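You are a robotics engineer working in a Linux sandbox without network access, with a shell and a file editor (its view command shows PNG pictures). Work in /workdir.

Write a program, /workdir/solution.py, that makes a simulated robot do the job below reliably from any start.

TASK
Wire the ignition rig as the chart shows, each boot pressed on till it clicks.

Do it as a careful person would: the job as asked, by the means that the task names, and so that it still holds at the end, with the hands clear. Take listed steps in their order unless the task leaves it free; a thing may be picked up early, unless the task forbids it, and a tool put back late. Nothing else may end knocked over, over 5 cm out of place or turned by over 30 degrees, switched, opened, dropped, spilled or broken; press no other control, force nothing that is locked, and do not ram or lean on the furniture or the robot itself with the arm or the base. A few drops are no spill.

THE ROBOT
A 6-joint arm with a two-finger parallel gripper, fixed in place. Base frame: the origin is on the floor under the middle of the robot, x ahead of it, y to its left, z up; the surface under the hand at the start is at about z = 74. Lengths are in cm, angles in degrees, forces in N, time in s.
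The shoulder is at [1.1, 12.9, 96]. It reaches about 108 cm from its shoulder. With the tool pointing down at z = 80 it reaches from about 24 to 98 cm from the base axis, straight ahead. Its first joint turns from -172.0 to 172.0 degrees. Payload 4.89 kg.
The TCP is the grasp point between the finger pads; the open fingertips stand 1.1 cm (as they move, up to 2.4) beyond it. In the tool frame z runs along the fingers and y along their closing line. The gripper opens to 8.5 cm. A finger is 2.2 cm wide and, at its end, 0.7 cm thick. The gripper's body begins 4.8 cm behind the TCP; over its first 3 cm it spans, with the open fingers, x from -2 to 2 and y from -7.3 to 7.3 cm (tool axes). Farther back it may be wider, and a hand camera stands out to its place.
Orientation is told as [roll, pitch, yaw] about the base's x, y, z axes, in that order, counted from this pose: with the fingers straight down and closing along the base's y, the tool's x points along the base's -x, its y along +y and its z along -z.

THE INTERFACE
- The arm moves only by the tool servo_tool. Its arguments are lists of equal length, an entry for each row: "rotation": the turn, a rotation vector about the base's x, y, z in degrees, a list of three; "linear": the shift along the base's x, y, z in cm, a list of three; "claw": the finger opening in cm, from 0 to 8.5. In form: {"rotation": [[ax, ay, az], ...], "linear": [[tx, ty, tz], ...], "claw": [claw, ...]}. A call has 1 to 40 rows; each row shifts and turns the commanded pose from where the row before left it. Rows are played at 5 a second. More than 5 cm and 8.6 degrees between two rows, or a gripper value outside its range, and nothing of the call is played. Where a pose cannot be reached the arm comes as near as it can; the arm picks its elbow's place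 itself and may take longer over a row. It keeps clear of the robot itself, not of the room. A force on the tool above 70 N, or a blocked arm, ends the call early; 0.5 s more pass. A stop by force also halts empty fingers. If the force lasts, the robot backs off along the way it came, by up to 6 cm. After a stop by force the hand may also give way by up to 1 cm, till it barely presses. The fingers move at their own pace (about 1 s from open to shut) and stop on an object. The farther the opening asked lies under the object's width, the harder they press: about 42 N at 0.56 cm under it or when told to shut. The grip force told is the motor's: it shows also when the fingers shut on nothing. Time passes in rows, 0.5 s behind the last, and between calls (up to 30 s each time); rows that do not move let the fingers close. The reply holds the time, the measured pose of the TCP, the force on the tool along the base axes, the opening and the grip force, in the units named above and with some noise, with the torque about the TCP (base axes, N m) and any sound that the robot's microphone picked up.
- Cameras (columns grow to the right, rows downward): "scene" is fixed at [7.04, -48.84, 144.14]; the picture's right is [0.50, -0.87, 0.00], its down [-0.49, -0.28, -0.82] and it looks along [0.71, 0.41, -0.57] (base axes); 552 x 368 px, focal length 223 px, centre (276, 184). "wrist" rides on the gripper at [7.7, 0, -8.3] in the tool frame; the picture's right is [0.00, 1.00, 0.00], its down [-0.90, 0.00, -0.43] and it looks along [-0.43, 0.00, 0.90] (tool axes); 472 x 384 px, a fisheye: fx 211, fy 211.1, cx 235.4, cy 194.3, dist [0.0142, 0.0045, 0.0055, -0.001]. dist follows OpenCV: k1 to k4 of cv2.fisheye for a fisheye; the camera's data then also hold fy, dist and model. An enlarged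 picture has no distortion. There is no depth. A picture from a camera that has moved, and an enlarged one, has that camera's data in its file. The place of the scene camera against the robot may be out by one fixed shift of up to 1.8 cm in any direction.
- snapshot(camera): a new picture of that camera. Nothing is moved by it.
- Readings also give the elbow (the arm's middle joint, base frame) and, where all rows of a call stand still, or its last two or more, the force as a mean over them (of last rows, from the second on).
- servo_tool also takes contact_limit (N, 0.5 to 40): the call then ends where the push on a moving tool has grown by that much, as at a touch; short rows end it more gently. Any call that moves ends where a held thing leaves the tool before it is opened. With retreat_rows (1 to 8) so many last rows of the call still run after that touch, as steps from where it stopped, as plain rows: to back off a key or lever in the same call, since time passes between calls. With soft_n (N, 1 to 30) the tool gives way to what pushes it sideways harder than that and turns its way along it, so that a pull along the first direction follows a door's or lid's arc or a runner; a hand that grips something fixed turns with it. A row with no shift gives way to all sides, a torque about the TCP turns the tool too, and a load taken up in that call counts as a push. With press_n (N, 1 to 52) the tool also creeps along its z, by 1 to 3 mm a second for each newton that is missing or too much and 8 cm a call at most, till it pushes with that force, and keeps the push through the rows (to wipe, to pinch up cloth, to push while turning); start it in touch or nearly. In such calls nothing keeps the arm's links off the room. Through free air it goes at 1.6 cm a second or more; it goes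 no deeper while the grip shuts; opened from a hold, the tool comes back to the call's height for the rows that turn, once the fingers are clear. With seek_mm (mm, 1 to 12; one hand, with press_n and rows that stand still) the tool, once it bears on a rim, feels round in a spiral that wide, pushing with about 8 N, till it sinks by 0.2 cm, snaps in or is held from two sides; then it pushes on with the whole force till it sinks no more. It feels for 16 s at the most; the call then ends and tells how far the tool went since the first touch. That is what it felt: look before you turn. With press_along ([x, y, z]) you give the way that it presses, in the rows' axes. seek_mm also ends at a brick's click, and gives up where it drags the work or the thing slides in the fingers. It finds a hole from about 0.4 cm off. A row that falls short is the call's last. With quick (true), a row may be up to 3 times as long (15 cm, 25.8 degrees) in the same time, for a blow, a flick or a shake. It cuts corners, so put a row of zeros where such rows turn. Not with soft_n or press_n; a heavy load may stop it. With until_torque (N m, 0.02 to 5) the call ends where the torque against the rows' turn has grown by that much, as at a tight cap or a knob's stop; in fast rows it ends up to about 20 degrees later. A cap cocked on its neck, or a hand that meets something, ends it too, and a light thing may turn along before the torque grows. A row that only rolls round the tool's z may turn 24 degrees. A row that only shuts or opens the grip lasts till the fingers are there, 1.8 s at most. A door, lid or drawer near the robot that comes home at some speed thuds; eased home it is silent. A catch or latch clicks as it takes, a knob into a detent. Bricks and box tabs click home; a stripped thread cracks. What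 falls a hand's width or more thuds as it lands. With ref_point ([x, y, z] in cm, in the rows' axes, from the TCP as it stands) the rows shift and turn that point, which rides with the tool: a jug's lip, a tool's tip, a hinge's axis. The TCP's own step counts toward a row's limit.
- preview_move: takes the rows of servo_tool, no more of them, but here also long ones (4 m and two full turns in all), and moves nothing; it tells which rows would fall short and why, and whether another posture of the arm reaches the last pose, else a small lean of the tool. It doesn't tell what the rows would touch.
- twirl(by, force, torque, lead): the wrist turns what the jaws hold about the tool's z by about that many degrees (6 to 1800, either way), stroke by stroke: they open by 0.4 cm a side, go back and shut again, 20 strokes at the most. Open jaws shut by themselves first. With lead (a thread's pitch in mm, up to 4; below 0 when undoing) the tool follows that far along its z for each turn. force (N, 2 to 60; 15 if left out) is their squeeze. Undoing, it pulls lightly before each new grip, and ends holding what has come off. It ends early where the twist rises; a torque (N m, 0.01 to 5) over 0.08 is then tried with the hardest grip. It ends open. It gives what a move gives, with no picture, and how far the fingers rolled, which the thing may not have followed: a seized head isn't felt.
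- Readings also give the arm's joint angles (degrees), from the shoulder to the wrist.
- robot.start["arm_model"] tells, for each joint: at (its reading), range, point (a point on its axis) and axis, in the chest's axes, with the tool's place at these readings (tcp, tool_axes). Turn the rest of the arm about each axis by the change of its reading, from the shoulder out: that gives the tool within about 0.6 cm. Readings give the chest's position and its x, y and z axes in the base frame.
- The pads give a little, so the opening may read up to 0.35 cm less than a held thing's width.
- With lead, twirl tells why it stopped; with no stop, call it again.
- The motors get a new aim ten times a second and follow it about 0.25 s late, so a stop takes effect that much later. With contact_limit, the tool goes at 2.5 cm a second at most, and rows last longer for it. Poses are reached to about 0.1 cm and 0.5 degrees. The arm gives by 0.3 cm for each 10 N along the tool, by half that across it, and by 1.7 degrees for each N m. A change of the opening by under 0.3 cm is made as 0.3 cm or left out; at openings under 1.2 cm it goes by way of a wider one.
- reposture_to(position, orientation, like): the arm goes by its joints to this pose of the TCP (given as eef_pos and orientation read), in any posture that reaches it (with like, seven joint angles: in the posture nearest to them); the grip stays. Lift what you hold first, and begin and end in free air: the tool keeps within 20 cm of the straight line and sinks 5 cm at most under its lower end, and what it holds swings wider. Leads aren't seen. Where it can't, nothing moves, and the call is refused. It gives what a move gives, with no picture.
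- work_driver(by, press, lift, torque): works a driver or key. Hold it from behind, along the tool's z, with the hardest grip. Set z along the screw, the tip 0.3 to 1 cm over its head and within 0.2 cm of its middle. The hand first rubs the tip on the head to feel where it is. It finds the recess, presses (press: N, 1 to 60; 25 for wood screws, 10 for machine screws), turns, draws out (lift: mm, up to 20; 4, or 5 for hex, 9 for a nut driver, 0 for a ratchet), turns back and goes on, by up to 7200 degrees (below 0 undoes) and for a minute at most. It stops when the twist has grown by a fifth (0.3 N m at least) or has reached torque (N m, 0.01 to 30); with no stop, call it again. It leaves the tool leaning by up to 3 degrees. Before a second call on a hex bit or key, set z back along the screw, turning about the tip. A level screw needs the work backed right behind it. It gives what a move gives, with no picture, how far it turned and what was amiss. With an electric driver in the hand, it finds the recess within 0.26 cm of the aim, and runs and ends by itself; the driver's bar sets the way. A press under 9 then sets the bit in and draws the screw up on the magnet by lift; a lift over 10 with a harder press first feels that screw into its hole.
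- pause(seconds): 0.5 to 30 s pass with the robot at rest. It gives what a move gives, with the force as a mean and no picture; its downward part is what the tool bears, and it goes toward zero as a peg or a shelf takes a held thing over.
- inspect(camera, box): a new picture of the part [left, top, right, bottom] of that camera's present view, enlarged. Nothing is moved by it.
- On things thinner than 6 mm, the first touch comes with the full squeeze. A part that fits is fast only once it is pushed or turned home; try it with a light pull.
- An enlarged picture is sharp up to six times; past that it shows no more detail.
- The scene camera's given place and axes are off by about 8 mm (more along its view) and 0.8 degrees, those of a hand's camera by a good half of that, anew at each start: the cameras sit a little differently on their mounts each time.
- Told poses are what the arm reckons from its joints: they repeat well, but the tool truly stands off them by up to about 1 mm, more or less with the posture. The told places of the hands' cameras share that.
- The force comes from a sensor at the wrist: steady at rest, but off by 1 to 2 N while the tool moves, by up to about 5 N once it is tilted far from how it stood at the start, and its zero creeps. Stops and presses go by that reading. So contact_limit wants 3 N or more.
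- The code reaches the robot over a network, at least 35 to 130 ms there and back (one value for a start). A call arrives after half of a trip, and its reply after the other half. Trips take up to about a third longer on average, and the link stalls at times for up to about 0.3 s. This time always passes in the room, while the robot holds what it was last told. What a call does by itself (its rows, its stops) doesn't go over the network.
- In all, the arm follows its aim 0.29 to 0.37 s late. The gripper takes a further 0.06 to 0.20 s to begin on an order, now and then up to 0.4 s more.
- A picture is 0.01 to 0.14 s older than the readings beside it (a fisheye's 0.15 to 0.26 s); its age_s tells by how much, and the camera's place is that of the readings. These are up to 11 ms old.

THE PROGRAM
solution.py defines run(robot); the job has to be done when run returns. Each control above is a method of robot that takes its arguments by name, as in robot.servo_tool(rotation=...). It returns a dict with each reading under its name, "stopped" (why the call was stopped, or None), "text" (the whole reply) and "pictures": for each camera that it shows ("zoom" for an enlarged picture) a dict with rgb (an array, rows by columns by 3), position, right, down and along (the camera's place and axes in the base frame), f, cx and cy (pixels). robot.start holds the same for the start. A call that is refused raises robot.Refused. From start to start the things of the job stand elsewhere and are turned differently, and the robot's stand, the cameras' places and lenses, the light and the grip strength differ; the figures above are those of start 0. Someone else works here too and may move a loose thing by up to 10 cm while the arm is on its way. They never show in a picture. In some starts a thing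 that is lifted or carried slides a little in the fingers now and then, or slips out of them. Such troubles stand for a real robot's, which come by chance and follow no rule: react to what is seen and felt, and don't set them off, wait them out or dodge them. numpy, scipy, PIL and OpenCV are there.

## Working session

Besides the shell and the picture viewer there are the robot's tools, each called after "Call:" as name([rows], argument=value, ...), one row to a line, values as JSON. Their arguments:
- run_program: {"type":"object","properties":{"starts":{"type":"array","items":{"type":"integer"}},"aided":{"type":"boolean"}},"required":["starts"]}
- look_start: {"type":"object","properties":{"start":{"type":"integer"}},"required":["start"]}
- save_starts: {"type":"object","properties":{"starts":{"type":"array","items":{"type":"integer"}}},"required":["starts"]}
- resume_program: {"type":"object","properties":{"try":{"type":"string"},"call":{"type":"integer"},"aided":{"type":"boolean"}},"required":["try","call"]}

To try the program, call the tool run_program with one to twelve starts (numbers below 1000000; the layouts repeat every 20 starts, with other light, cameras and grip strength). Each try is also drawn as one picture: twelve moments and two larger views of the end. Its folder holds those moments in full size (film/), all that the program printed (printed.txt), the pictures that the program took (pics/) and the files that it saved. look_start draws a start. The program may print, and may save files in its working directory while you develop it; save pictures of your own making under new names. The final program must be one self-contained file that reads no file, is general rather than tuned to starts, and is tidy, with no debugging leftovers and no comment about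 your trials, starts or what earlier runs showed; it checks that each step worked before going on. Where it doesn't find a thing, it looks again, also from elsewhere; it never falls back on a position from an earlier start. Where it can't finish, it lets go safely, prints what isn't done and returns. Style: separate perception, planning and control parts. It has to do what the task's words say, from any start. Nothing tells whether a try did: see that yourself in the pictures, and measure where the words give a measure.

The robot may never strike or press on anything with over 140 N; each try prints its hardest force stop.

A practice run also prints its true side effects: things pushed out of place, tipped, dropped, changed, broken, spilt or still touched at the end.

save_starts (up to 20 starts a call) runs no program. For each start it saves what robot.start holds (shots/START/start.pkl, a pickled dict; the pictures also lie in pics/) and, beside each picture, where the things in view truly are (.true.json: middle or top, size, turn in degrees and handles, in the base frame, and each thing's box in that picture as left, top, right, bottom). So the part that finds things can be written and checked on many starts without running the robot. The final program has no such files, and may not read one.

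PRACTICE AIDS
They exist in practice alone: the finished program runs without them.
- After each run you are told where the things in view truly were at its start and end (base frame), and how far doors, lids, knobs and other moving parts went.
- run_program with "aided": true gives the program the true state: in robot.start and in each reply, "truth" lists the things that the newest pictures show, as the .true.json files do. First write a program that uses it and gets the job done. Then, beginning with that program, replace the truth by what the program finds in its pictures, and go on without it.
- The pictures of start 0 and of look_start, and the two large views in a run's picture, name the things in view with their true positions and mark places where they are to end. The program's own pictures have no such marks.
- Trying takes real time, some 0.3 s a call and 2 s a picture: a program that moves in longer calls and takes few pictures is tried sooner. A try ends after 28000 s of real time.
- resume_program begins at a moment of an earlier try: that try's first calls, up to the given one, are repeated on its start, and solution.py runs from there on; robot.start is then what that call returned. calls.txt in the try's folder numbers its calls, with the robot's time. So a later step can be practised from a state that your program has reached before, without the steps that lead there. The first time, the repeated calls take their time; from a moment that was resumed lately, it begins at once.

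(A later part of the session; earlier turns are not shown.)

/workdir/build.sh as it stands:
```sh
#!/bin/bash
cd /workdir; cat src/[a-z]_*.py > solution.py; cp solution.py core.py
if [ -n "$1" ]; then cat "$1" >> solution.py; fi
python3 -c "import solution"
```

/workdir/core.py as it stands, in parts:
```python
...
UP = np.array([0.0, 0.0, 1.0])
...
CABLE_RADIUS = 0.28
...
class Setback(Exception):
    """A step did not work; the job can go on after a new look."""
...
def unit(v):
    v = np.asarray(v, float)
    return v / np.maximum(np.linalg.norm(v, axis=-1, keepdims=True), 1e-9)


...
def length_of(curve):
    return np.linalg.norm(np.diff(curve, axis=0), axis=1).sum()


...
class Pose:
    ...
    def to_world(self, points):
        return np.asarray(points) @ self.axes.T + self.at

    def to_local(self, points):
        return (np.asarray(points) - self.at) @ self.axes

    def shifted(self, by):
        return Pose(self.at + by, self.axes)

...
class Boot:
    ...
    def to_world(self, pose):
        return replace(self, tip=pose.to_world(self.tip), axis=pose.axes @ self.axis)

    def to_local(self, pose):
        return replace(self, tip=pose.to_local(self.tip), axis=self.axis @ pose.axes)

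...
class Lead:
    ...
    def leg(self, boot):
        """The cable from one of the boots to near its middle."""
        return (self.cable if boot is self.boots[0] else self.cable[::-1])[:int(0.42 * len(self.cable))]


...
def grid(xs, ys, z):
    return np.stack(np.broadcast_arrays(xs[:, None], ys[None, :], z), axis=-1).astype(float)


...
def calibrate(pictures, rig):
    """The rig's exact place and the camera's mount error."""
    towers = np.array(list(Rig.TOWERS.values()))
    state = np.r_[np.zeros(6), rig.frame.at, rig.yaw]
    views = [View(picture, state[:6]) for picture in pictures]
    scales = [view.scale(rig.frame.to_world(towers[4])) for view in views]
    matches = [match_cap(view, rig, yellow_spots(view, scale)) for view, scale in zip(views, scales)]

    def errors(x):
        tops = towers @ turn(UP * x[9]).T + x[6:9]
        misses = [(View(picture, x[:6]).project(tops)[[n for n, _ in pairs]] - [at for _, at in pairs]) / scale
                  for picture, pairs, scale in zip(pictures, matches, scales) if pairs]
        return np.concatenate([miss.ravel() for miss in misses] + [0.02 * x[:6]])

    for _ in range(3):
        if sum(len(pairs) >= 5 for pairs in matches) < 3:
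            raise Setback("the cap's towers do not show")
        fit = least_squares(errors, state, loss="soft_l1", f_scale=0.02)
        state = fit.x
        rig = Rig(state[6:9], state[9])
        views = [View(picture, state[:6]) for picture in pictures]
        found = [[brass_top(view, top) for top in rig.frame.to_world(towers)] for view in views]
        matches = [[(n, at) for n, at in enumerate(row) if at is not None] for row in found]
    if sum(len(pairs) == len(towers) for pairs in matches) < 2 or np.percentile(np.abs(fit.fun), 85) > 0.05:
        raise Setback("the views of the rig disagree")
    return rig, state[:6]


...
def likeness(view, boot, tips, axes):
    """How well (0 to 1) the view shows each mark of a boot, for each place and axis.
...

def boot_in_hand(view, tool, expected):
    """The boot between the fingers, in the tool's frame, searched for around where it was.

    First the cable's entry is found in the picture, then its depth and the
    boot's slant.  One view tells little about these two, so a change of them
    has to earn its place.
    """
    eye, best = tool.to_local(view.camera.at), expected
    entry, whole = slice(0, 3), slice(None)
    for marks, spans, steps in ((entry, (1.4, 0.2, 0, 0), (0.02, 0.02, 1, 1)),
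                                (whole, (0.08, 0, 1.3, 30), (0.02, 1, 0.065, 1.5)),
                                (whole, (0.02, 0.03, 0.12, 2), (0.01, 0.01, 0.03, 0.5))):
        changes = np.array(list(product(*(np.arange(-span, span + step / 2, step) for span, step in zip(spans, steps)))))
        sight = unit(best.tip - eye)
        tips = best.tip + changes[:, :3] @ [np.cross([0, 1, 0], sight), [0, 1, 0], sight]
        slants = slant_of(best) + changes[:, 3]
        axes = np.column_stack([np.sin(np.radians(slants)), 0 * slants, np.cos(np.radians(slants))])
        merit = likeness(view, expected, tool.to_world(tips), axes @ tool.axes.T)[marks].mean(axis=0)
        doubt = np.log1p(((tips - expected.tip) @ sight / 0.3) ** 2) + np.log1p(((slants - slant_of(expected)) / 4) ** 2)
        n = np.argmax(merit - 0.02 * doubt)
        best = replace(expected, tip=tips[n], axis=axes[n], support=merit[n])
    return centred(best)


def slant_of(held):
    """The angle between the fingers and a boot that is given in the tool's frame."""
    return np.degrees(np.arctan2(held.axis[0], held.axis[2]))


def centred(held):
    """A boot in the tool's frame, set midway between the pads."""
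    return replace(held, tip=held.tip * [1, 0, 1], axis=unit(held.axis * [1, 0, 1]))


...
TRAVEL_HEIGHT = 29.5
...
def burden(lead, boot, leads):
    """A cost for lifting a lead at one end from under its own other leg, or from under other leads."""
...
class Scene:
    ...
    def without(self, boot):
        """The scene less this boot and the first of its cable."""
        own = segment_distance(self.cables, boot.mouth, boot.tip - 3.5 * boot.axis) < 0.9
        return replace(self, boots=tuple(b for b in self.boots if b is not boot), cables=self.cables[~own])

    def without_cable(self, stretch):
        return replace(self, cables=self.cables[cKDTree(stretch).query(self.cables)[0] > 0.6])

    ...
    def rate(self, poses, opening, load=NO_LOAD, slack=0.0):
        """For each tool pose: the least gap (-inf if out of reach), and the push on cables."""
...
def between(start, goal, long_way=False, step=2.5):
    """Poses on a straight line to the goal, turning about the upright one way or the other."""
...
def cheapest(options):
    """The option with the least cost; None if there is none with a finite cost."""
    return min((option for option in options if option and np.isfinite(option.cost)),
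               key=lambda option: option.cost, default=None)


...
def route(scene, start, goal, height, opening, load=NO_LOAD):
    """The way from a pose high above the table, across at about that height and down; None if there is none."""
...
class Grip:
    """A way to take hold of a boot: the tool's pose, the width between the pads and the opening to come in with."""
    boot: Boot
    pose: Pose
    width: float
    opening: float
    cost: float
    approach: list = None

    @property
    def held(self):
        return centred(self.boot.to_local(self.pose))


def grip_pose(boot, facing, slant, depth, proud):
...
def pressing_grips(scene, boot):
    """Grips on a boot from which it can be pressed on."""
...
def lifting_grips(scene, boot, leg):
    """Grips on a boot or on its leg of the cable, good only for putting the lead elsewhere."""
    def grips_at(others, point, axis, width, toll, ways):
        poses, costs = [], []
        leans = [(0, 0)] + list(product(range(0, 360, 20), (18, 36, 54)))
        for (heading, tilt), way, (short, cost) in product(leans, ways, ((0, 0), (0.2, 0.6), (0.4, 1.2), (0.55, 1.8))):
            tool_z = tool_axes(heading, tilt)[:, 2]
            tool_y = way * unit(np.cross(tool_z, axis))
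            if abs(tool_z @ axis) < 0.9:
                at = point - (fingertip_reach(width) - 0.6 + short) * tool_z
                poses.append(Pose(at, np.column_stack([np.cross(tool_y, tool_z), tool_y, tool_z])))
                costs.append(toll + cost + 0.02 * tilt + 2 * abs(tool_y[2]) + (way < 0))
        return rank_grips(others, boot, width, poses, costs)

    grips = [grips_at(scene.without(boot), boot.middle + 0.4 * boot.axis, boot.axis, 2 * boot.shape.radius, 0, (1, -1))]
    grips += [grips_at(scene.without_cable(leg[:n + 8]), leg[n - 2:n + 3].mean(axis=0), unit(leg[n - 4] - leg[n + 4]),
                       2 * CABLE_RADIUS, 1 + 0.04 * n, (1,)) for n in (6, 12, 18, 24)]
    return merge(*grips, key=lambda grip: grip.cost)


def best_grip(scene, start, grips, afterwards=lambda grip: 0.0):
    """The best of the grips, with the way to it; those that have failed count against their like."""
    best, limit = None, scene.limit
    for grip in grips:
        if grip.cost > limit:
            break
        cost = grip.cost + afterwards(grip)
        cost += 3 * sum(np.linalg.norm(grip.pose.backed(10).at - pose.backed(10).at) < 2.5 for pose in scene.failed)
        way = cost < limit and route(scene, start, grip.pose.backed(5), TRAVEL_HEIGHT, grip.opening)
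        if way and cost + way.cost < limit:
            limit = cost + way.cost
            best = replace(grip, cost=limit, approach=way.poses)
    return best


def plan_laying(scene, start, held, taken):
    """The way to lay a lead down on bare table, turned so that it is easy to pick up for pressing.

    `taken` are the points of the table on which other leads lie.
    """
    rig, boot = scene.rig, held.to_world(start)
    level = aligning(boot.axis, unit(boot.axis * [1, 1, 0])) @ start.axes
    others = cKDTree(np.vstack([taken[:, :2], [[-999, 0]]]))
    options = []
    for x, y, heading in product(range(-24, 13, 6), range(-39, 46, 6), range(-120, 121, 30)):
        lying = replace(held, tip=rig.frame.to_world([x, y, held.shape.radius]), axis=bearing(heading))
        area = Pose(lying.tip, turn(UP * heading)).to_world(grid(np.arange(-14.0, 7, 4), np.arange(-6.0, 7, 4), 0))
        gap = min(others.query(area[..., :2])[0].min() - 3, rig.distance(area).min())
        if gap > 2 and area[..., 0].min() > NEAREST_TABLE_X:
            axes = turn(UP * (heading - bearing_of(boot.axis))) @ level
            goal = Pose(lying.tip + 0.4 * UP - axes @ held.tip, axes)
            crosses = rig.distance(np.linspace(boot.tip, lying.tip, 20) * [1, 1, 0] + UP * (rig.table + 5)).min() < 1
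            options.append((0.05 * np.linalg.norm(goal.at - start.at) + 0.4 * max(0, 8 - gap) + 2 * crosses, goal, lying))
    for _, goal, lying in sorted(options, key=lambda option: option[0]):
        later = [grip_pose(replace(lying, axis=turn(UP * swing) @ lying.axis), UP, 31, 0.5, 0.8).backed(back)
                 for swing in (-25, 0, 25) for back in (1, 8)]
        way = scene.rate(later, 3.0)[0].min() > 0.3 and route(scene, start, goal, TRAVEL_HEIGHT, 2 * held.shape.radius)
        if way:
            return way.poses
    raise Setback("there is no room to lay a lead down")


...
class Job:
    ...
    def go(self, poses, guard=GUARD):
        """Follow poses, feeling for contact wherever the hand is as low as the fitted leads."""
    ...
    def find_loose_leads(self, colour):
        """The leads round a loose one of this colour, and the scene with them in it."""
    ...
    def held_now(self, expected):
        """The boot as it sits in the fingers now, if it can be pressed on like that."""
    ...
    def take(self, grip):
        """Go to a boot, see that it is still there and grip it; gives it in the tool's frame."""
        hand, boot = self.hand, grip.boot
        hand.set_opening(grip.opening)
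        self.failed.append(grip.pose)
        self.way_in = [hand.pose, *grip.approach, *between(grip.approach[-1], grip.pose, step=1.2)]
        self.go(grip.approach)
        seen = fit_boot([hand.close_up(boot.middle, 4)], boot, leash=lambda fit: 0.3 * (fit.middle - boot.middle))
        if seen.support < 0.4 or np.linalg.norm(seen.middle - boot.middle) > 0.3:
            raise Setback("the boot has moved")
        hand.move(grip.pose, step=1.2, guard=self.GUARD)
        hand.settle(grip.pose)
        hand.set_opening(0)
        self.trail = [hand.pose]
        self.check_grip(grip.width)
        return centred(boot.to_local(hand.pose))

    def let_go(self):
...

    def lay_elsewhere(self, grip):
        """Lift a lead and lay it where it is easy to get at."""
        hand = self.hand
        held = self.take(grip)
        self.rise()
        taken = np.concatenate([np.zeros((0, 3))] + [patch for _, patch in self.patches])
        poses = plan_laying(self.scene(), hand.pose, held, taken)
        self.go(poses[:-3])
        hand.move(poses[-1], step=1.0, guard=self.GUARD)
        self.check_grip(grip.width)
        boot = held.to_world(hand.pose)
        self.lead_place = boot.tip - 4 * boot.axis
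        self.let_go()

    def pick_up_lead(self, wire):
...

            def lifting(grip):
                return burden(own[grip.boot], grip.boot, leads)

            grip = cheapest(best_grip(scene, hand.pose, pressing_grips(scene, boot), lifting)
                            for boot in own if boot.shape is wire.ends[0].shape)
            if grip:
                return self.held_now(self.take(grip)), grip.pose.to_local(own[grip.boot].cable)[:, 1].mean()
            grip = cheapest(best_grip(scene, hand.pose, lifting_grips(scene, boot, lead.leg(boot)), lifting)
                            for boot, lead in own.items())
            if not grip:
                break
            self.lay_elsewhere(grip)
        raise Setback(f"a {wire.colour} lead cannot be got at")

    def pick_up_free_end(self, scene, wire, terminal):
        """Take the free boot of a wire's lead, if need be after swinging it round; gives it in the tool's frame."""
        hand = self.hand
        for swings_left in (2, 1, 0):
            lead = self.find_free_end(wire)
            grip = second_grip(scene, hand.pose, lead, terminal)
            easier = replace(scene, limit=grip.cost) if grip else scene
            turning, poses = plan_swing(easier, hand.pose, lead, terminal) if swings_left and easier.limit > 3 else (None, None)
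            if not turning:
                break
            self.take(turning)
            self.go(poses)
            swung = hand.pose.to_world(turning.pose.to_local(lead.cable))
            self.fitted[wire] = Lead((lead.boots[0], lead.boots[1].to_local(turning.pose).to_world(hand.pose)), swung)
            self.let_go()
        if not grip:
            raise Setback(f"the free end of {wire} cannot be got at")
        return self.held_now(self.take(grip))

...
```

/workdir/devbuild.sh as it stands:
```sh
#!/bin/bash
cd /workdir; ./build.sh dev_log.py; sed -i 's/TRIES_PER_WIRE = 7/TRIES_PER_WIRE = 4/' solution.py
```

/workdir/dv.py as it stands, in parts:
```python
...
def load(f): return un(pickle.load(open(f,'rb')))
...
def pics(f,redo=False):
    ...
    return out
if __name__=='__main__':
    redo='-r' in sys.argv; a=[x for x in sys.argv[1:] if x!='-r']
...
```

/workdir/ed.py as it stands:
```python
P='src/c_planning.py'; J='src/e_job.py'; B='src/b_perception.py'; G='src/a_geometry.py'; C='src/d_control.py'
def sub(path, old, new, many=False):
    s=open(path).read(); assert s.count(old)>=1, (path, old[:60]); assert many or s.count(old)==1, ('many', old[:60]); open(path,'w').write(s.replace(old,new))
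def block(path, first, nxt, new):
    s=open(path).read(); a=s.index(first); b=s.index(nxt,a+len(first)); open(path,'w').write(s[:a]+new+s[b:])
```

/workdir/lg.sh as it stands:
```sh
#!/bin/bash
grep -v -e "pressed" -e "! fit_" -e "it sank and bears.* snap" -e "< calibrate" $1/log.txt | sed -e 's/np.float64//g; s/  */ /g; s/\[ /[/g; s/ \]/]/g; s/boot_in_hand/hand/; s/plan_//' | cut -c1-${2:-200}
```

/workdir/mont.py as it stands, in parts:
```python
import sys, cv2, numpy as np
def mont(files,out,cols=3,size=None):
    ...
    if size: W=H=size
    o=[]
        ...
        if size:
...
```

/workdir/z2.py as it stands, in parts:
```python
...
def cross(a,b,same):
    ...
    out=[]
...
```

View /workdir/v/a.png

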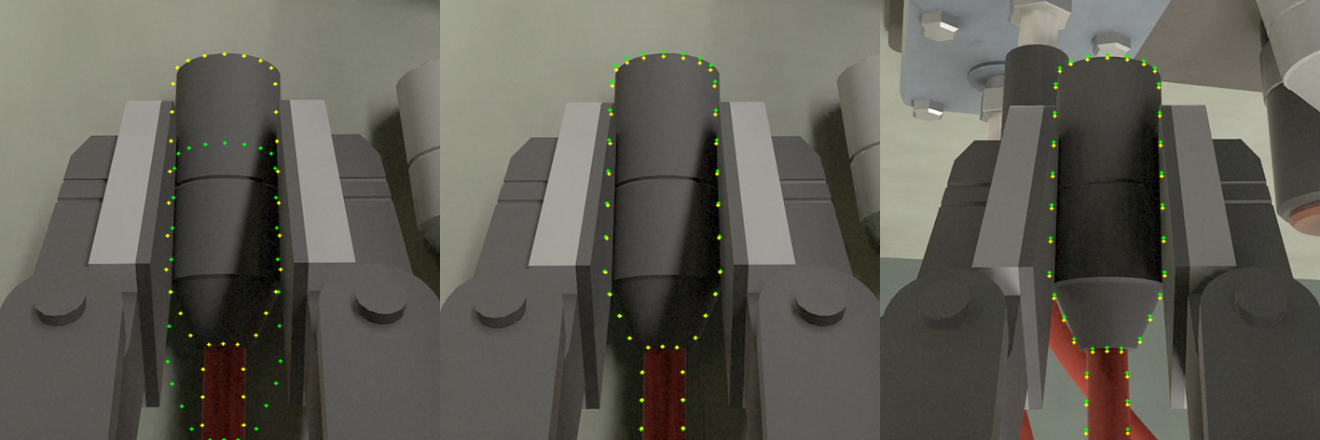

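```bash
cd /workdir && python3 - <<'E'
from ed import *
block(B,'def boot_in_hand(view, tool, expected):','def slant_of','''def boot_in_hand(view, tool, expected):
    """The boot between the fingers, in the tool's frame, searched for around where it was.

    First it is found in the picture, by the cable's entry or by all its marks,
    then its depth and its slant.  One view tells little about these two, so a
    change of them has to earn its place.
    """
    eye, entry, whole = tool.to_local(view.camera.at), slice(0, 3), slice(None)

    def best_near(boot, marks, spans, steps):
        changes = np.array(list(product(*(np.arange(-span, span + step / 2, step) for span, step in zip(spans, steps)))))
        sight = unit(boot.tip - eye)
        tips = boot.tip + changes[:, :3] @ [np.cross([0, 1, 0], sight), [0, 1, 0], sight]
        slants = slant_of(boot) + changes[:, 3]
        axes = np.column_stack([np.sin(np.radians(slants)), 0 * slants, np.cos(np.radians(slants))])
        merit = likeness(view, expected, tool.to_world(tips), axes @ tool.axes.T)[marks].mean(axis=0)
        doubt = np.log1p(((tips - expected.tip) @ sight / 0.3) ** 2) + np.log1p(((slants - slant_of(expected)) / 4) ** 2)
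        n = np.argmax(merit - 0.02 * doubt)
        return replace(expected, tip=tips[n], axis=axes[n], support=merit[n])

    def search(marks):
        rough = best_near(expected, marks, (1.4, 0.2, 0, 0), (0.02, 0.02, 1, 1))
        closer = best_near(rough, whole, (0.08, 0, 1.3, 30), (0.02, 1, 0.065, 1.5))
        return best_near(closer, whole, (0.02, 0.03, 0.12, 2), (0.01, 0.01, 0.03, 0.5))

    return centred(max(search(entry), search(whole), key=lambda fit: fit.support))


''')
sub(P,'''    """A way to take hold of a boot: the tool's pose, the width between the pads and the opening to come in with."""
''','''    """A way to take hold of a boot: the tool's pose, the width between the pads and the opening to come in with.

    For a grip on the cable, `in_line` is where the boot would be if the cable ran straight on from the fingers.
    """
''')
sub(P,'''    approach: list = None

    @property
    def held(self):
        return centred(self.boot.to_local(self.pose))
''','''    approach: list = None
    in_line: Boot = None

    @property
    def held(self):
        return centred((self.in_line or self.boot).to_local(self.pose))
''')
block(P,'''    grips = [grips_at(scene.without(boot)''','def best_grip','''    def on_cable(n):
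        point, axis = leg[n - 2:n + 3].mean(axis=0), unit(leg[n - 4] - leg[n + 4])
        reach = length_of(leg[:n + 1])
        return (replace(grip, in_line=replace(boot, tip=point + reach * axis, axis=axis)) for grip in
                grips_at(scene.without_cable(leg[:n + 8]), point, axis, 2 * CABLE_RADIUS, 1 + 0.1 * reach, (1,)))

    on_boot = grips_at(scene.without(boot), boot.middle + 0.4 * boot.axis, boot.axis, 2 * boot.shape.radius, 0, (1, -1))
    return merge(on_boot, *map(on_cable, (6, 12, 18, 24)), key=lambda grip: grip.cost)


''')
sub(P,'''def plan_laying(scene, start, held, taken):
    """The way to lay a lead down on bare table, turned so that it is easy to pick up for pressing.

    `taken` are the points of the table on which other leads lie.
    """''','''def plan_laying(scene, start, held, side, taken):
    """The way to lay a lead down on bare table, turned so that it is easy to pick up for pressing.

    The last step slants away from the other boot, which is on the tool's `side` and lands first;
    that spreads the two.  `taken` are the points of the table on which other leads lie.
    """''')
sub(P,'''        way = scene.rate(later, 3.0)[0].min() > 0.3 and route(scene, start, goal, TRAVEL_HEIGHT, 2 * held.shape.radius)
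        if way:
            return way.poses
''','''        above = goal.shifted(6 * UP + np.copysign(5, side) * unit(goal.axes[:, 1] * [1, 1, 0]))
        clear = scene.rate(later, 3.0)[0].min() > 0.3 and scene.rate(between(above, goal), 3.0)[0].min() > 0.2
        way = clear and route(scene, start, above, TRAVEL_HEIGHT, 3.0)
        if way:
            return [*way.poses, goal]
''')
sub(P,'grid(np.arange(-14.0, 7, 4), np.arange(-6.0, 7, 4), 0)','grid(np.arange(-14.0, 7, 4), np.arange(-7.0, 8, 3.5), 0)')
sub(J,'''        return centred(boot.to_local(hand.pose))
''','''        return replace(grip, pose=hand.pose).held
''')
sub(J,'def lay_elsewhere(self, grip):','def lay_elsewhere(self, grip, side):')
sub(J,'''hand.pose, held, taken)
        self.go(poses[:-3])
''','''hand.pose, held, side, taken)
        self.go(poses[:-1])
''')
block(J,'''        for _ in range(3):
            leads, scene = self.find_loose_leads''','''    def pick_up_free_end''','''
        def lifting(grip):
            return burden(own[grip.boot], grip.boot, leads)

        def side(grip):
            return grip.pose.to_local(own[grip.boot].cable)[:, 1].mean()

        for _ in range(3):
            leads, scene = self.find_loose_leads(wire.colour)
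            own = {boot: lead for lead in leads if lead.colour == wire.colour for boot in lead.boots}
            grip = cheapest(best_grip(scene, hand.pose, pressing_grips(scene, boot), lifting)
                            for boot in own if boot.shape is wire.ends[0].shape)
            if grip:
                return self.held_now(self.take(grip)), side(grip)
            grip = cheapest(best_grip(scene, hand.pose, lifting_grips(scene, boot, lead.leg(boot)), lifting)
                            for boot, lead in own.items())
            if not grip:
                break
            self.lay_elsewhere(grip, side(grip))
        raise Setback(f"a {wire.colour} lead cannot be got at")

''')
E
./build.sh; cat ih2.py | head -30; cat mkresume.py dev_resume.py | head -50
```

```text
from dv import *
import os
rows=[]
for f in sorted(glob.glob('runs/02*/boot_in_hand*.pkl')+glob.glob('runs/019*/boot_in_hand*.pkl')):
    try: v,tool,e,r=load(f)
    except Exception as x: continue
    tf=f.replace('boot_in_hand','truth'); err=np.nan
    if os.path.exists(tf):
        T=[x for x in pickle.load(open(tf,'rb')) if 'boot' in x['name']]
        if T: err=min(np.linalg.norm(np.array(x['centre'])-r.to_world(tool).middle) for x in T)
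    rows.append((r.support,np.linalg.norm(r.tip-e.tip),slant_of(r)-slant_of(e),err,f[5:16]+f[-8:-4],r.shape.name))
for r in sorted(rows)[:22]: print('%.2f d%.2f sl%4.0f err%.2f %s %s'%r)
print(len(rows), np.nanpercentile([r[3] for r in rows],[50,90,100]), np.percentile([r[1] for r in rows],[50,90,100]))
import sys,glob,pickle,subprocess,numpy as np
run,done,half=sys.argv[1:4]
d=pickle.load(open(sorted(glob.glob(run+'/find_leads*'))[0],'rb'))
open('dev_tmp.py','w').write(open('dev_log.py').read()+f"\nRIG=({[float(x) for x in d[3][1]]},{float(d[3][2])}); MOUNT={[float(x) for x in d[0][0][2]]}; DONE='{done}'; HALF='{half}'\n"+open('dev_resume.py').read())
subprocess.run(['./build.sh','dev_tmp.py'])

def _resume(robot):
    import glob
    robot.start["pictures"] = robot.snapshot(camera="wrist")["pictures"]
    job = Job(robot)
    job.rig = Rig(*RIG); job.hand.mount = np.array(MOUNT)
    T = job.rig.terminals
    W = {'1': Wire('red', (T['plug 1'], T['rear left tower'])), '2': Wire('red', (T['plug 2'], T['front left tower'])),
         '3': Wire('red', (T['plug 3'], T['rear right tower'])), '4': Wire('red', (T['plug 4'], T['front right tower'])), 'b': Wire('blue', (T['coil'], T['centre tower']))}
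    job.wires = [W[k] for k in '12b34']
    for k in DONE:
        w = W[k]; bs = tuple(e.seated_boot(w.colour) for e in w.ends); job.seated |= set(w.ends); job.fitted[w] = Lead(bs, arch(bs[0].tip, bs[1].tip))
    for k in HALF:
        w = W[k]; b = w.ends[0].seated_boot(w.colour); job.seated.add(w.ends[0]); job.fitted[w] = Lead((b,), np.array([b.tip, b.tip + UP]))
    if job.fitted: job.inspect()
    job.wire_up(); job.rise()
    print(job.unfinished())
_run = _resume
```

```bash
cd /workdir && cat > ih3.py <<'E'
from dv import *
import os,time
def work(f):
    v,tool,e,r=load(f); t=time.time(); n=boot_in_hand(v,tool,e); t=time.time()-t
    T=[np.array(x['centre']) for x in pickle.load(open(f.replace('boot_in_hand','truth'),'rb')) if 'boot' in x['name']]
    err=lambda b:min(np.linalg.norm(c-b.to_world(tool).middle) for c in T)
    return err(n),err(r),n.support,r.support,t,f[5:17]+f[-8:-4]
if __name__=='__main__':
    from multiprocessing import Pool
    R=Pool(2).map(work,sorted(glob.glob('runs/027*/boot_in_hand*.pkl')+glob.glob('runs/026_start8/boot_in_hand*.pkl')))
    for r in sorted(R)[-5:]: print('new %.2f old %.2f s %.2f/%.2f %.1fs %s'%r)
    print(len(R),np.percentile([r[:4] for r in R],[0,50,90,100],axis=0))
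E
OMP_NUM_THREADS=1 python3 ih3.py; ./devbuild.sh
```

```text
new 0.24 old 0.24 s 0.58/0.58 0.5s 026_start8/b0456
new 0.25 old 0.25 s 0.72/0.72 0.5s 027_start1/b0311
new 0.26 old 0.25 s 0.57/0.57 0.5s 027_start14/0371
new 0.27 old 0.27 s 0.74/0.74 0.5s 027_start2/b0285
new 0.29 old 0.29 s 0.71/0.71 0.5s 027_start1/b0420
101 [[0.04 0.04 0.39 0.23]
 [0.12 0.12 0.6  0.6 ]
 [0.22 0.22 0.73 0.73]
 [0.29 1.54 0.82 0.82]]
```

Call:
run_program(starts=[38,30,39,26,23,29], aided=true)

```text
start 38: the program ran to its end; ended at 1203 s after 461 calls; force stops 0; side effects: none; picture: runs/028_start38/film.png
truly, at the start (base frame, cm): blue coil lead middle [43.1, 25.1, 74.7]; short tower boot middle [37.9, 17.8, 74.9], turned 158.0 degrees; short tower boot middle [40.0, 16.9, 75.0], turned -177.0 degrees; red plug lead middle [48.0, 24.3, 74.7]; short tower boot middle [47.8, 15.1, 74.9], turned -171.0 degrees; long plug boot middle [50.3, 16.1, 74.8], turned -149.0 degrees; red plug lead middle [72.3, 19.0, 74.4]; short tower boot middle [75.0, 10.1, 74.9], turned -54.0 degrees; long plug boot middle [78.5, 12.7, 74.8], turned -60.0 degrees; red plug lead middle [47.9, -26.6, 74.4]; short tower boot middle [40.6, -20.9, 74.9], turned -46.0 degrees; long plug boot middle [44.3, -18.5, 74.8], turned 0.0 degrees; red plug lead middle [59.4, -34.9, 74.4]; short tower boot middle [59.0, -25.6, 74.9], turned -96.0 degrees; long plug boot middle [63.2, -26.9, 74.8], turned -50.0 degrees
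truly, at the end (base frame, cm): blue coil lead middle [57.5, -2.2, 92.6]; short tower boot middle [56.0, 5.5, 85.2], turned 61.0 degrees; short tower boot middle [56.7, -8.5, 83.8], turned -176.0 degrees; red plug lead middle [63.6, -9.5, 91.6]; short tower boot middle [59.1, -10.8, 82.6], turned -60.0 degrees; long plug boot middle [68.7, -8.8, 83.3], turned -75.0 degrees; red plug lead middle [61.6, -13.0, 91.1]; short tower boot middle [54.4, -10.8, 82.6], turned -123.0 degrees; long plug boot middle [68.7, -16.4, 83.3], turned -90.0 degrees; red plug lead middle [61.4, -4.0, 90.9]; short tower boot middle [54.4, -6.1, 82.6], turned -46.0 degrees; long plug boot middle [68.7, -1.2, 83.3], turned 89.0 degrees; red plug lead middle [63.9, 0.1, 91.0]; short tower boot middle [59.1, -6.1, 82.6], turned 8.0 degrees; long plug boot middle [68.7, 6.5, 83.3], turned -104.0 degrees
calls 461 cpu 320

start 30: the program ran to its end; ended at 1249 s after 494 calls; force stops 0; side effects: none; picture: runs/028_start30/film.png
truly, at the start (base frame, cm): blue coil lead middle [50.7, 19.5, 74.5]; short tower boot middle [44.4, 13.8, 74.9], turned 85.0 degrees; short tower boot middle [47.8, 11.1, 74.9], turned 20.0 degrees; red plug lead middle [57.8, 31.4, 74.4]; short tower boot middle [55.7, 22.3, 74.9], turned 2.0 degrees; long plug boot middle [60.1, 22.8, 74.8], turned -89.0 degrees; red plug lead middle [83.5, 32.7, 74.4]; short tower boot middle [76.5, 26.4, 74.9], turned -119.0 degrees; long plug boot middle [80.4, 24.3, 74.8], turned -125.0 degrees; red plug lead middle [49.4, -20.8, 74.4]; short tower boot middle [49.1, -11.6, 74.9], turned -97.0 degrees; long plug boot middle [53.3, -12.9, 74.8], turned -50.0 degrees; red plug lead middle [80.3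, -31.3, 74.4]; short tower boot middle [77.7, -22.4, 74.9], turned -83.0 degrees; long plug boot middle [82.2, -22.7, 74.8], turned -36.0 degrees
truly, at the end (base frame, cm): blue coil lead middle [61.8, 2.5, 92.6]; short tower boot middle [61.7, -3.4, 83.8], turned -8.0 degrees; short tower boot middle [61.0, 10.5, 85.2], turned -121.0 degrees; red plug lead middle [68.6, -4.5, 91.6]; short tower boot middle [64.1, -5.8, 82.6], turned -59.0 degrees; long plug boot middle [73.7, -3.8, 83.3], turned -74.0 degrees; red plug lead middle [66.6, -8.1, 91.1]; short tower boot middle [59.4, -5.8, 82.6], turned -121.0 degrees; long plug boot middle [73.7, -11.4, 83.3], turned -89.0 degrees; red plug lead middle [69.0, 5.0, 91.0]; short tower boot middle [64.1, -1.1, 82.6], turned 9.0 degrees; long plug boot middle [73.7, 11.4, 83.3], turned -104.0 degrees; red plug lead middle [66.3, 0.9, 90.9]; short tower boot middle [59.4, -1.1, 82.6], turned -47.0 degrees; long plug boot middle [73.7, 3.7, 83.3], turned 89.0 degrees
calls 494 cpu 332

start 39: the program ran to its end; ended at 1159 s after 441 calls; force stops 0; side effects: none; picture: runs/028_start39/film.png
truly, at the start (base frame, cm): blue coil lead middle [45.3, 24.8, 74.4]; short tower boot middle [42.3, 16.2, 74.9], turned -85.0 degrees; short tower boot middle [46.7, 15.8, 74.9], turned -114.0 degrees; red plug lead middle [64.2, 29.5, 74.4]; short tower boot middle [64.1, 20.1, 74.9], turned -72.0 degrees; long plug boot middle [68.3, 21.6, 74.8], turned -78.0 degrees; red plug lead middle [74.9, 27.9, 74.4]; short tower boot middle [74.9, 18.6, 74.9], turned -71.0 degrees; long plug boot middle [79.1, 20.1, 74.8], turned -77.0 degrees; red plug lead middle [54.4, -25.4, 74.7]; short tower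 boot middle [47.6, -19.1, 74.9], turned -159.0 degrees; long plug boot middle [51.6, -17.0, 74.8], turned -82.0 degrees; red plug lead middle [68.7, -39.9, 74.4]; short tower boot middle [70.5, -30.8, 74.9], turned -110.0 degrees; long plug boot middle [74.3, -33.1, 74.8], turned -63.0 degrees
truly, at the end (base frame, cm): blue coil lead middle [61.9, -2.5, 92.3]; short tower boot middle [61.7, -8.5, 83.8], turned 7.0 degrees; short tower boot middle [61.0, 5.5, 85.2], turned 150.0 degrees; red plug lead middle [66.6, -2.4, 90.9]; short tower boot middle [59.4, -6.1, 82.6], turned -36.0 degrees; long plug boot middle [73.7, -1.3, 83.3], turned -91.0 degrees; red plug lead middle [66.6, -13.0, 91.1]; short tower boot middle [59.4, -10.8, 82.6], turned -124.0 degrees; long plug boot middle [73.7, -16.5, 83.3], turned -91.0 degrees; red plug lead middle [69.1, -12.0, 89.9]; short tower boot middle [64.1, -10.9, 82.6], turned -69.0 degrees; long plug boot middle [73.7, -8.8, 83.3], turned 60.0 degrees; red plug lead middle [67.6, 0.1, 90.8]; short tower boot middle [64.1, -6.1, 82.6], turned 9.0 degrees; long plug boot middle [73.7, 6.4, 83.3], turned -105.0 degrees
calls 441 cpu 263

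start 26: the program ran to its end; ended at 1453 s after 583 calls; force stops 0; side effects: none; picture: runs/028_start26/film.png
truly, at the start (base frame, cm): blue coil lead middle [61.3, 18.8, 74.4]; short tower boot middle [58.3, 10.2, 74.9], turned -85.0 degrees; short tower boot middle [62.7, 9.8, 74.9], turned -114.0 degrees; red plug lead middle [76.6, 28.2, 74.4]; short tower boot middle [72.6, 19.8, 74.9], turned -97.0 degrees; long plug boot middle [77.0, 19.4, 74.8], turned -103.0 degrees; red plug lead middle [93.1, 22.1, 74.4]; short tower boot middle [90.4, 13.2, 74.9], turned -88.0 degrees; long plug boot middle [94.8, 13.4, 74.8], turned -94.0 degrees; red plug lead middle [73.4, -40.5, 74.4]; short tower boot middle [69.9, -31.9, 74.9], turned -76.0 degrees; long plug boot middle [74.3, -31.7, 74.8], turned -30.0 degrees; red plug lead middle [88.4, -23.3, 74.7]; long plug boot middle [94.1, -16.6, 74.8], turned -66.0 degrees
truly, at the end (base frame, cm): blue coil lead middle [72.3, -1.9, 92.8]; short tower boot middle [71.0, 5.5, 85.2], turned 120.0 degrees; short tower boot middle [71.7, -8.5, 83.8], turned -172.0 degrees; red plug lead middle [76.4, -3.3, 91.1]; short tower boot middle [69.4, -6.1, 82.6], turned -136.0 degrees; long plug boot middle [83.7, -1.2, 83.3], turned -91.0 degrees; red plug lead middle [78.6, -9.7, 91.6]; short tower boot middle [74.1, -10.8, 82.6], turned -82.0 degrees; long plug boot middle [83.7, -8.9, 83.3], turned -90.0 degrees; red plug lead middle [79.5, -0.3, 90.9]; short tower boot middle [74.1, -6.1, 82.6], turned 31.0 degrees; long plug boot middle [83.7, 6.4, 83.3], turned -92.0 degrees; red plug lead middle [76.3, -13.2, 90.8]; short tower boot middle [69.4, -10.8, 82.6], turned -28.0 degrees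; long plug boot middle [83.6, -16.4, 83.3], turned 19.0 degrees
Trying again: the lead is not in the fingers.
Trying again: the lead is not in the fingers.
calls 583 cpu 273

start 23: the program ran to its end; ended at 1285 s after 486 calls; force stops 0; side effects: none; picture: runs/028_start23/film.png
truly, at the start (base frame, cm): blue coil lead middle [44.1, 1.5, 74.4]; short tower boot middle [40.0, -6.6, 74.9], turned -168.0 degrees; short tower boot middle [44.3, -7.6, 74.9], turned -108.0 degrees; red plug lead middle [46.9, 8.3, 75.0]; short tower boot middle [52.8, 1.6, 75.0], turned 60.0 degrees; long plug boot middle [53.6, 3.4, 74.9], turned -24.0 degrees; red plug lead middle [72.1, 10.5, 74.4]; short tower boot middle [68.3, 2.0, 74.9], turned -95.0 degrees; long plug boot middle [72.7, 1.6, 74.8], turned -101.0 degrees; red plug lead middle [50.7, -49.5, 74.4]; short tower boot middle [43.7, -43.5, 74.9], turned -49.0 degrees; long plug boot middle [47.6, -41.3, 74.8], turned -3.0 degrees; red plug lead middle [70.4, -52.6, 74.4]; short tower boot middle [64.0, -45.9, 74.9], turned -55.0 degrees; long plug boot middle [68.1, -44.1, 74.8], turned -9.0 degrees
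truly, at the end (base frame, cm): blue coil lead middle [57.3, -17.0, 92.8]; short tower boot middle [56.0, -9.5, 85.2], turned 120.0 degrees; short tower boot middle [56.7, -23.5, 83.8], turned -175.0 degrees; red plug lead middle [63.1, -25.8, 90.9]; short tower boot middle [59.1, -25.9, 82.6], turned -72.0 degrees; long plug boot middle [68.6, -23.8, 83.3], turned 49.0 degrees; red plug lead middle [61.5, -28.4, 91.1]; short tower boot middle [54.4, -25.8, 82.6], turned -122.0 degrees; long plug boot middle [68.7, -31.5, 83.3], turned -91.0 degrees; red plug lead middle [64.0, -15.1, 91.0]; short tower boot middle [59.1, -21.1, 82.6], turned 9.0 degrees; long plug boot middle [68.7, -8.6, 83.3], turned -104.0 degrees; red plug lead middle [61.4, -19.1, 90.9]; short tower boot middle [54.4, -21.2, 82.6], turned -38.0 degrees; long plug boot middle [68.7, -16.3, 83.3], turned 88.0 degrees
calls 486 cpu 343

start 29: the program ran to its end; ended at 1247 s after 509 calls; force stops 0; side effects: none; picture: runs/028_start29/film.png
truly, at the start (base frame, cm): blue coil lead middle [51.9, 5.6, 74.4]; short tower boot middle [50.1, -3.3, 74.9], turned -77.0 degrees; short tower boot middle [54.5, -3.1, 74.9], turned -107.0 degrees; red plug lead middle [72.8, 14.2, 74.4]; short tower boot middle [69.6, 5.5, 74.9], turned -91.0 degrees; long plug boot middle [74.0, 5.4, 74.8], turned -97.0 degrees; red plug lead middle [88.8, 9.7, 74.4]; short tower boot middle [85.1, 1.2, 74.9], turned -94.0 degrees; long plug boot middle [89.5, 0.9, 74.8], turned -100.0 degrees; red plug lead middle [64.7, -50.2, 74.4]; short tower boot middle [66.7, -41.1, 74.9], turned -111.0 degrees; long plug boot middle [70.4, -43.4, 74.8], turned -65.0 degrees; red plug lead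 middle [86.3, -48.2, 74.4]; short tower boot middle [81.3, -40.5, 74.9], turned -66.0 degrees; long plug boot middle [85.6, -39.4, 74.8], turned -19.0 degrees
truly, at the end (base frame, cm): blue coil lead middle [66.9, -16.9, 92.6]; short tower boot middle [66.7, -23.5, 83.8], turned -8.0 degrees; short tower boot middle [66.0, -9.5, 85.2], turned -119.0 degrees; red plug lead middle [73.5, -15.0, 91.1]; short tower boot middle [69.1, -21.1, 82.6], turned 11.0 degrees; long plug boot middle [78.7, -8.6, 83.3], turned -103.0 degrees; red plug lead middle [71.6, -28.2, 91.1]; short tower boot middle [64.4, -25.8, 82.6], turned -116.0 degrees; long plug boot middle [78.7, -31.4, 83.3], turned -103.0 degrees; red plug lead middle [71.4, -18.9, 90.8]; short tower boot middle [64.4, -21.1, 82.6], turned -17.0 degrees; long plug boot middle [78.7, -16.2, 83.3], turned 88.0 degrees; red plug lead middle [74.0, -26.9, 90.0]; short tower boot middle [69.1, -25.8, 82.6], turned -63.0 degrees; long plug boot middle [78.7, -23.8, 83.3], turned 76.0 degrees
Trying again: the free end of the red lead from the plug 4 to the front right tower cannot be got at.
calls 509 cpu 417
```

```bash
cd /workdir; ./lg.sh runs/028_start26 150 | grep -B6 -A7 "! [lft]" | grep -v "^--" | head -60; echo ======; ./lg.sh runs/028_start29 150 | sed -n '/fit_first_end plug 4/,$p'; for s in 38 30 39 23; do echo $s; ./lg.sh runs/028_start$s 150 | grep -E "lay_else|swing|! |take grip [4-9]|close_look" | cut -c1-90; done
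```

```text
[395] < press True
[411] inspect seated 8 ['2:29/22', '2:30/23', '2:31/24', '2:30/24']
[411] > fit_first_end plug 4
[426] < find_leads [{<rl [94.01 -16.65 74.7] [0.45 0.89 -0.01] s0.93> L30}, {<rs [90.28 -14.24 74.82] [0.45 0.89 -0.04] s0.78> L30}]
[426] > lay_elsewhere grip 5.4 op2.1 sl115 P([84.9 -20.8 81.7] h-119) <rs [10.02 0. -2.8] [0.91 0. -0.42] s0.78> 2.52
[426] > take grip 5.4 op2.1 sl115 P([84.9 -20.8 81.7] h-119) <rs [10.02 0. -2.8] [0.91 0. -0.42] s0.78>
[434] ! take the lead is not in the fingers
[434] ! lay_elsewhere the lead is not in the fingers
[434] > recover
[450] inspect seated 8 ['2:29/22', '2:30/23', '2:30/24', '2:30/24']
[450] > fit_first_end plug 4
[459] < find_leads [{<rl [94.01 -16.66 74.7] [0.45 0.89 -0.01] s0.97> L30}, {<rs [90.28 -14.24 74.82] [0.45 0.89 -0.03] s0.79> L30}]
[459] > lay_elsewhere grip 5.7 op2.1 sl97 P([84.6 -21.3 81.5] h-119) <rs [10.96 0. 0.53] [0.99 0. -0.12] s0.79> 2.55
[459] > take grip 5.7 op2.1 sl97 P([84.6 -21.3 81.5] h-119) <rs [10.96 0. 0.53] [0.99 0. -0.12] s0.79>
[468] ! take the lead is not in the fingers
[468] ! lay_elsewhere the lead is not in the fingers
[468] > recover
[484] inspect seated 8 ['2:29/22', '2:30/22', '2:31/24', '2:30/24']
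[484] > fit_first_end plug 4
[493] < find_leads [{<rl [94. -16.65 74.72] [0.45 0.89 -0.01] s0.96> L30}, {<rs [90.25 -14.24 74.85] [0.45 0.89 -0.04] s0.80> L30}]
[493] > lay_elsewhere grip 5.8 op2.1 sl95 P([92. -20.6 76.6] h-116) <rl [4.45 0. 1.66] [1. -0. -0.08] s0.96> -0.87
[493] > take grip 5.8 op2.1 sl95 P([92. -20.6 76.6] h-116) <rl [4.45 0. 1.66] [1. -0. -0.08] s0.96>
[518] < find_leads [{<rl [73.5 -40.68 74.79] [0.9 0.43 -0.01] s1.00> <rs [70.93 -34.82 74.95] [0.83 0.56 0.02] s0.94> L29}]
======
[379] > fit_first_end plug 4
[394] < find_leads [{<rs [85.23 1.19 74.94] [-0.16 -0.99 -0.05] s0.88> <rl [89.63 0.91 74.78] [-0.18 -0.98 -0.03] s0.86> L30}]
[394] > lay_elsewhere grip 1.7 op3.4 sl69 P([85.3 1.4 76.8] h81) <rs [-0.37 0. 1.86] [0.93 0. 0.36] s0.88> -2.3
[394] > take grip 1.7 op3.4 sl69 P([85.3 1.4 76.8] h81) <rs [-0.37 0. 1.86] [0.93 0. 0.36] s0.88>
[419] < find_leads [{<rl [79.17 15.7 74.85] [0.5 -0.86 -0.04] s0.92> <rs [67.11 13.74 74.9] [-0.18 -0.98 -0.05] s0.79> L30}]
[419] > take grip 1.0 op3.2 sl36 P([78.6 16.8 76.5] h120) <rl [-0.52 0. 1.99] [0.59 0. 0.81] s0.92>
[429] < hand <rl [-0.47 0. 1.86] [0.61 0. 0.8] s0.49>
[431] < first_end way 1.9 top 33 to P([78.4 -32.8 88.5] h75)
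[435] < hand <rl [-0.52 0. 1.99] [0.63 0. 0.77] s0.60>
[441] < press True
[443] > fit_second_end plug 4
[454] < find_free_end {<rl [78.81 -31.38 83.27] [-0. -0. -1.] s1.00> <rs [75.76 -30.67 79.44] [-0.36 -0.33 -0.87] s0.60> L32}
[454] < swing [None, None]
[454] > recover
[467] inspect seated 9 ['2:30/22', '2:30/22', '2:31/24', '2:29/21', '2:30/23']
[467] > fit_second_end plug 4
[476] < find_free_end {<rl [78.81 -31.38 83.27] [-0. -0. -1.] s1.00> <rs [74.99 -31. 80.14] [0.22 0.03 -0.98] s0.80> L30}
[476] > take grip 0.6 op3.4 sl37 P([73.6 -31.7 81.2] h29) <rs [-0.18 -0. 1.88] [0.6 -0. 0.8] s0.80>
[485] < hand <rs [-0.01 0. 1.75] [0.61 0. 0.79] s0.74>
[485] < second_end way 0.6 top 13 to P([63.4 -26.1 87.4] h15)
[488] < hand <rs [0.01 0. 1.7] [0.6 0. 0.8] s0.72>
[493] < press True
[509] inspect seated 10 ['2:30/22', '2:29/22', '2:31/24', '2:28/21', '2:30/23']
38
[208] > lay_elsewhere grip 4.7 op2.1 sl95 P([42. 20.3 76.8] h55) <bs [3.94 0. 1.46] [1. 0.
[208] > take grip 4.7 op2.1 sl95 P([42. 20.3 76.8] h55) <bs [3.94 0. 1.46] [1. 0. -0.09] s
30
[44] > lay_elsewhere grip 0.6 op3.4 sl87 P([49. -11.1 76.6] h-100) <rs [-0.4 0. 1.79] [1. 
[401] > lay_elsewhere grip 0.3 op3.4 sl89 P([76.3 26.1 76.7] h56) <rs [-0.4 -0. 1.8] [1. -
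39
23
[126] > lay_elsewhere grip 0.5 op3.4 sl88 P([63.7 -45.6 76.7] h-58) <rs [-0.4 0. 1.79] [1.
[232] > take grip 6.8 op3.4 sl36 P([40.2 -5.3 76.5] h78) <bs [-0.46 -0. 2.07] [0.59 -0. 0.
[318] > lay_elsewhere grip 3.3 op2.1 sl92 P([47.7 10.2 77.2] h130) <rl [9.22 -0. 1.57] [1.
```

```bash
cd /workdir && python3 - <<'E'
from dv import *
ims=pics('runs/028_start26/find_leads_0426.pkl')+pics('runs/028_start29/find_free_end_0454.pkl')
mont(ims,'v/a.png',3,420)
for l in load('runs/028_start26/find_leads_0426.pkl')[-1]: print(l.cable[::6,2]-74)
E
```

```text
[  0.72   0.53   0.39   0.39   0.22   0.22   0.74   0.04  -1.93  -4.02  -6.13  -8.19 -10.17]
[ 0.89  2.47  4.4   6.09  5.9   4.41  2.5   0.69 -1.31 -3.39 -5.5  -7.54 -9.6 ]
```

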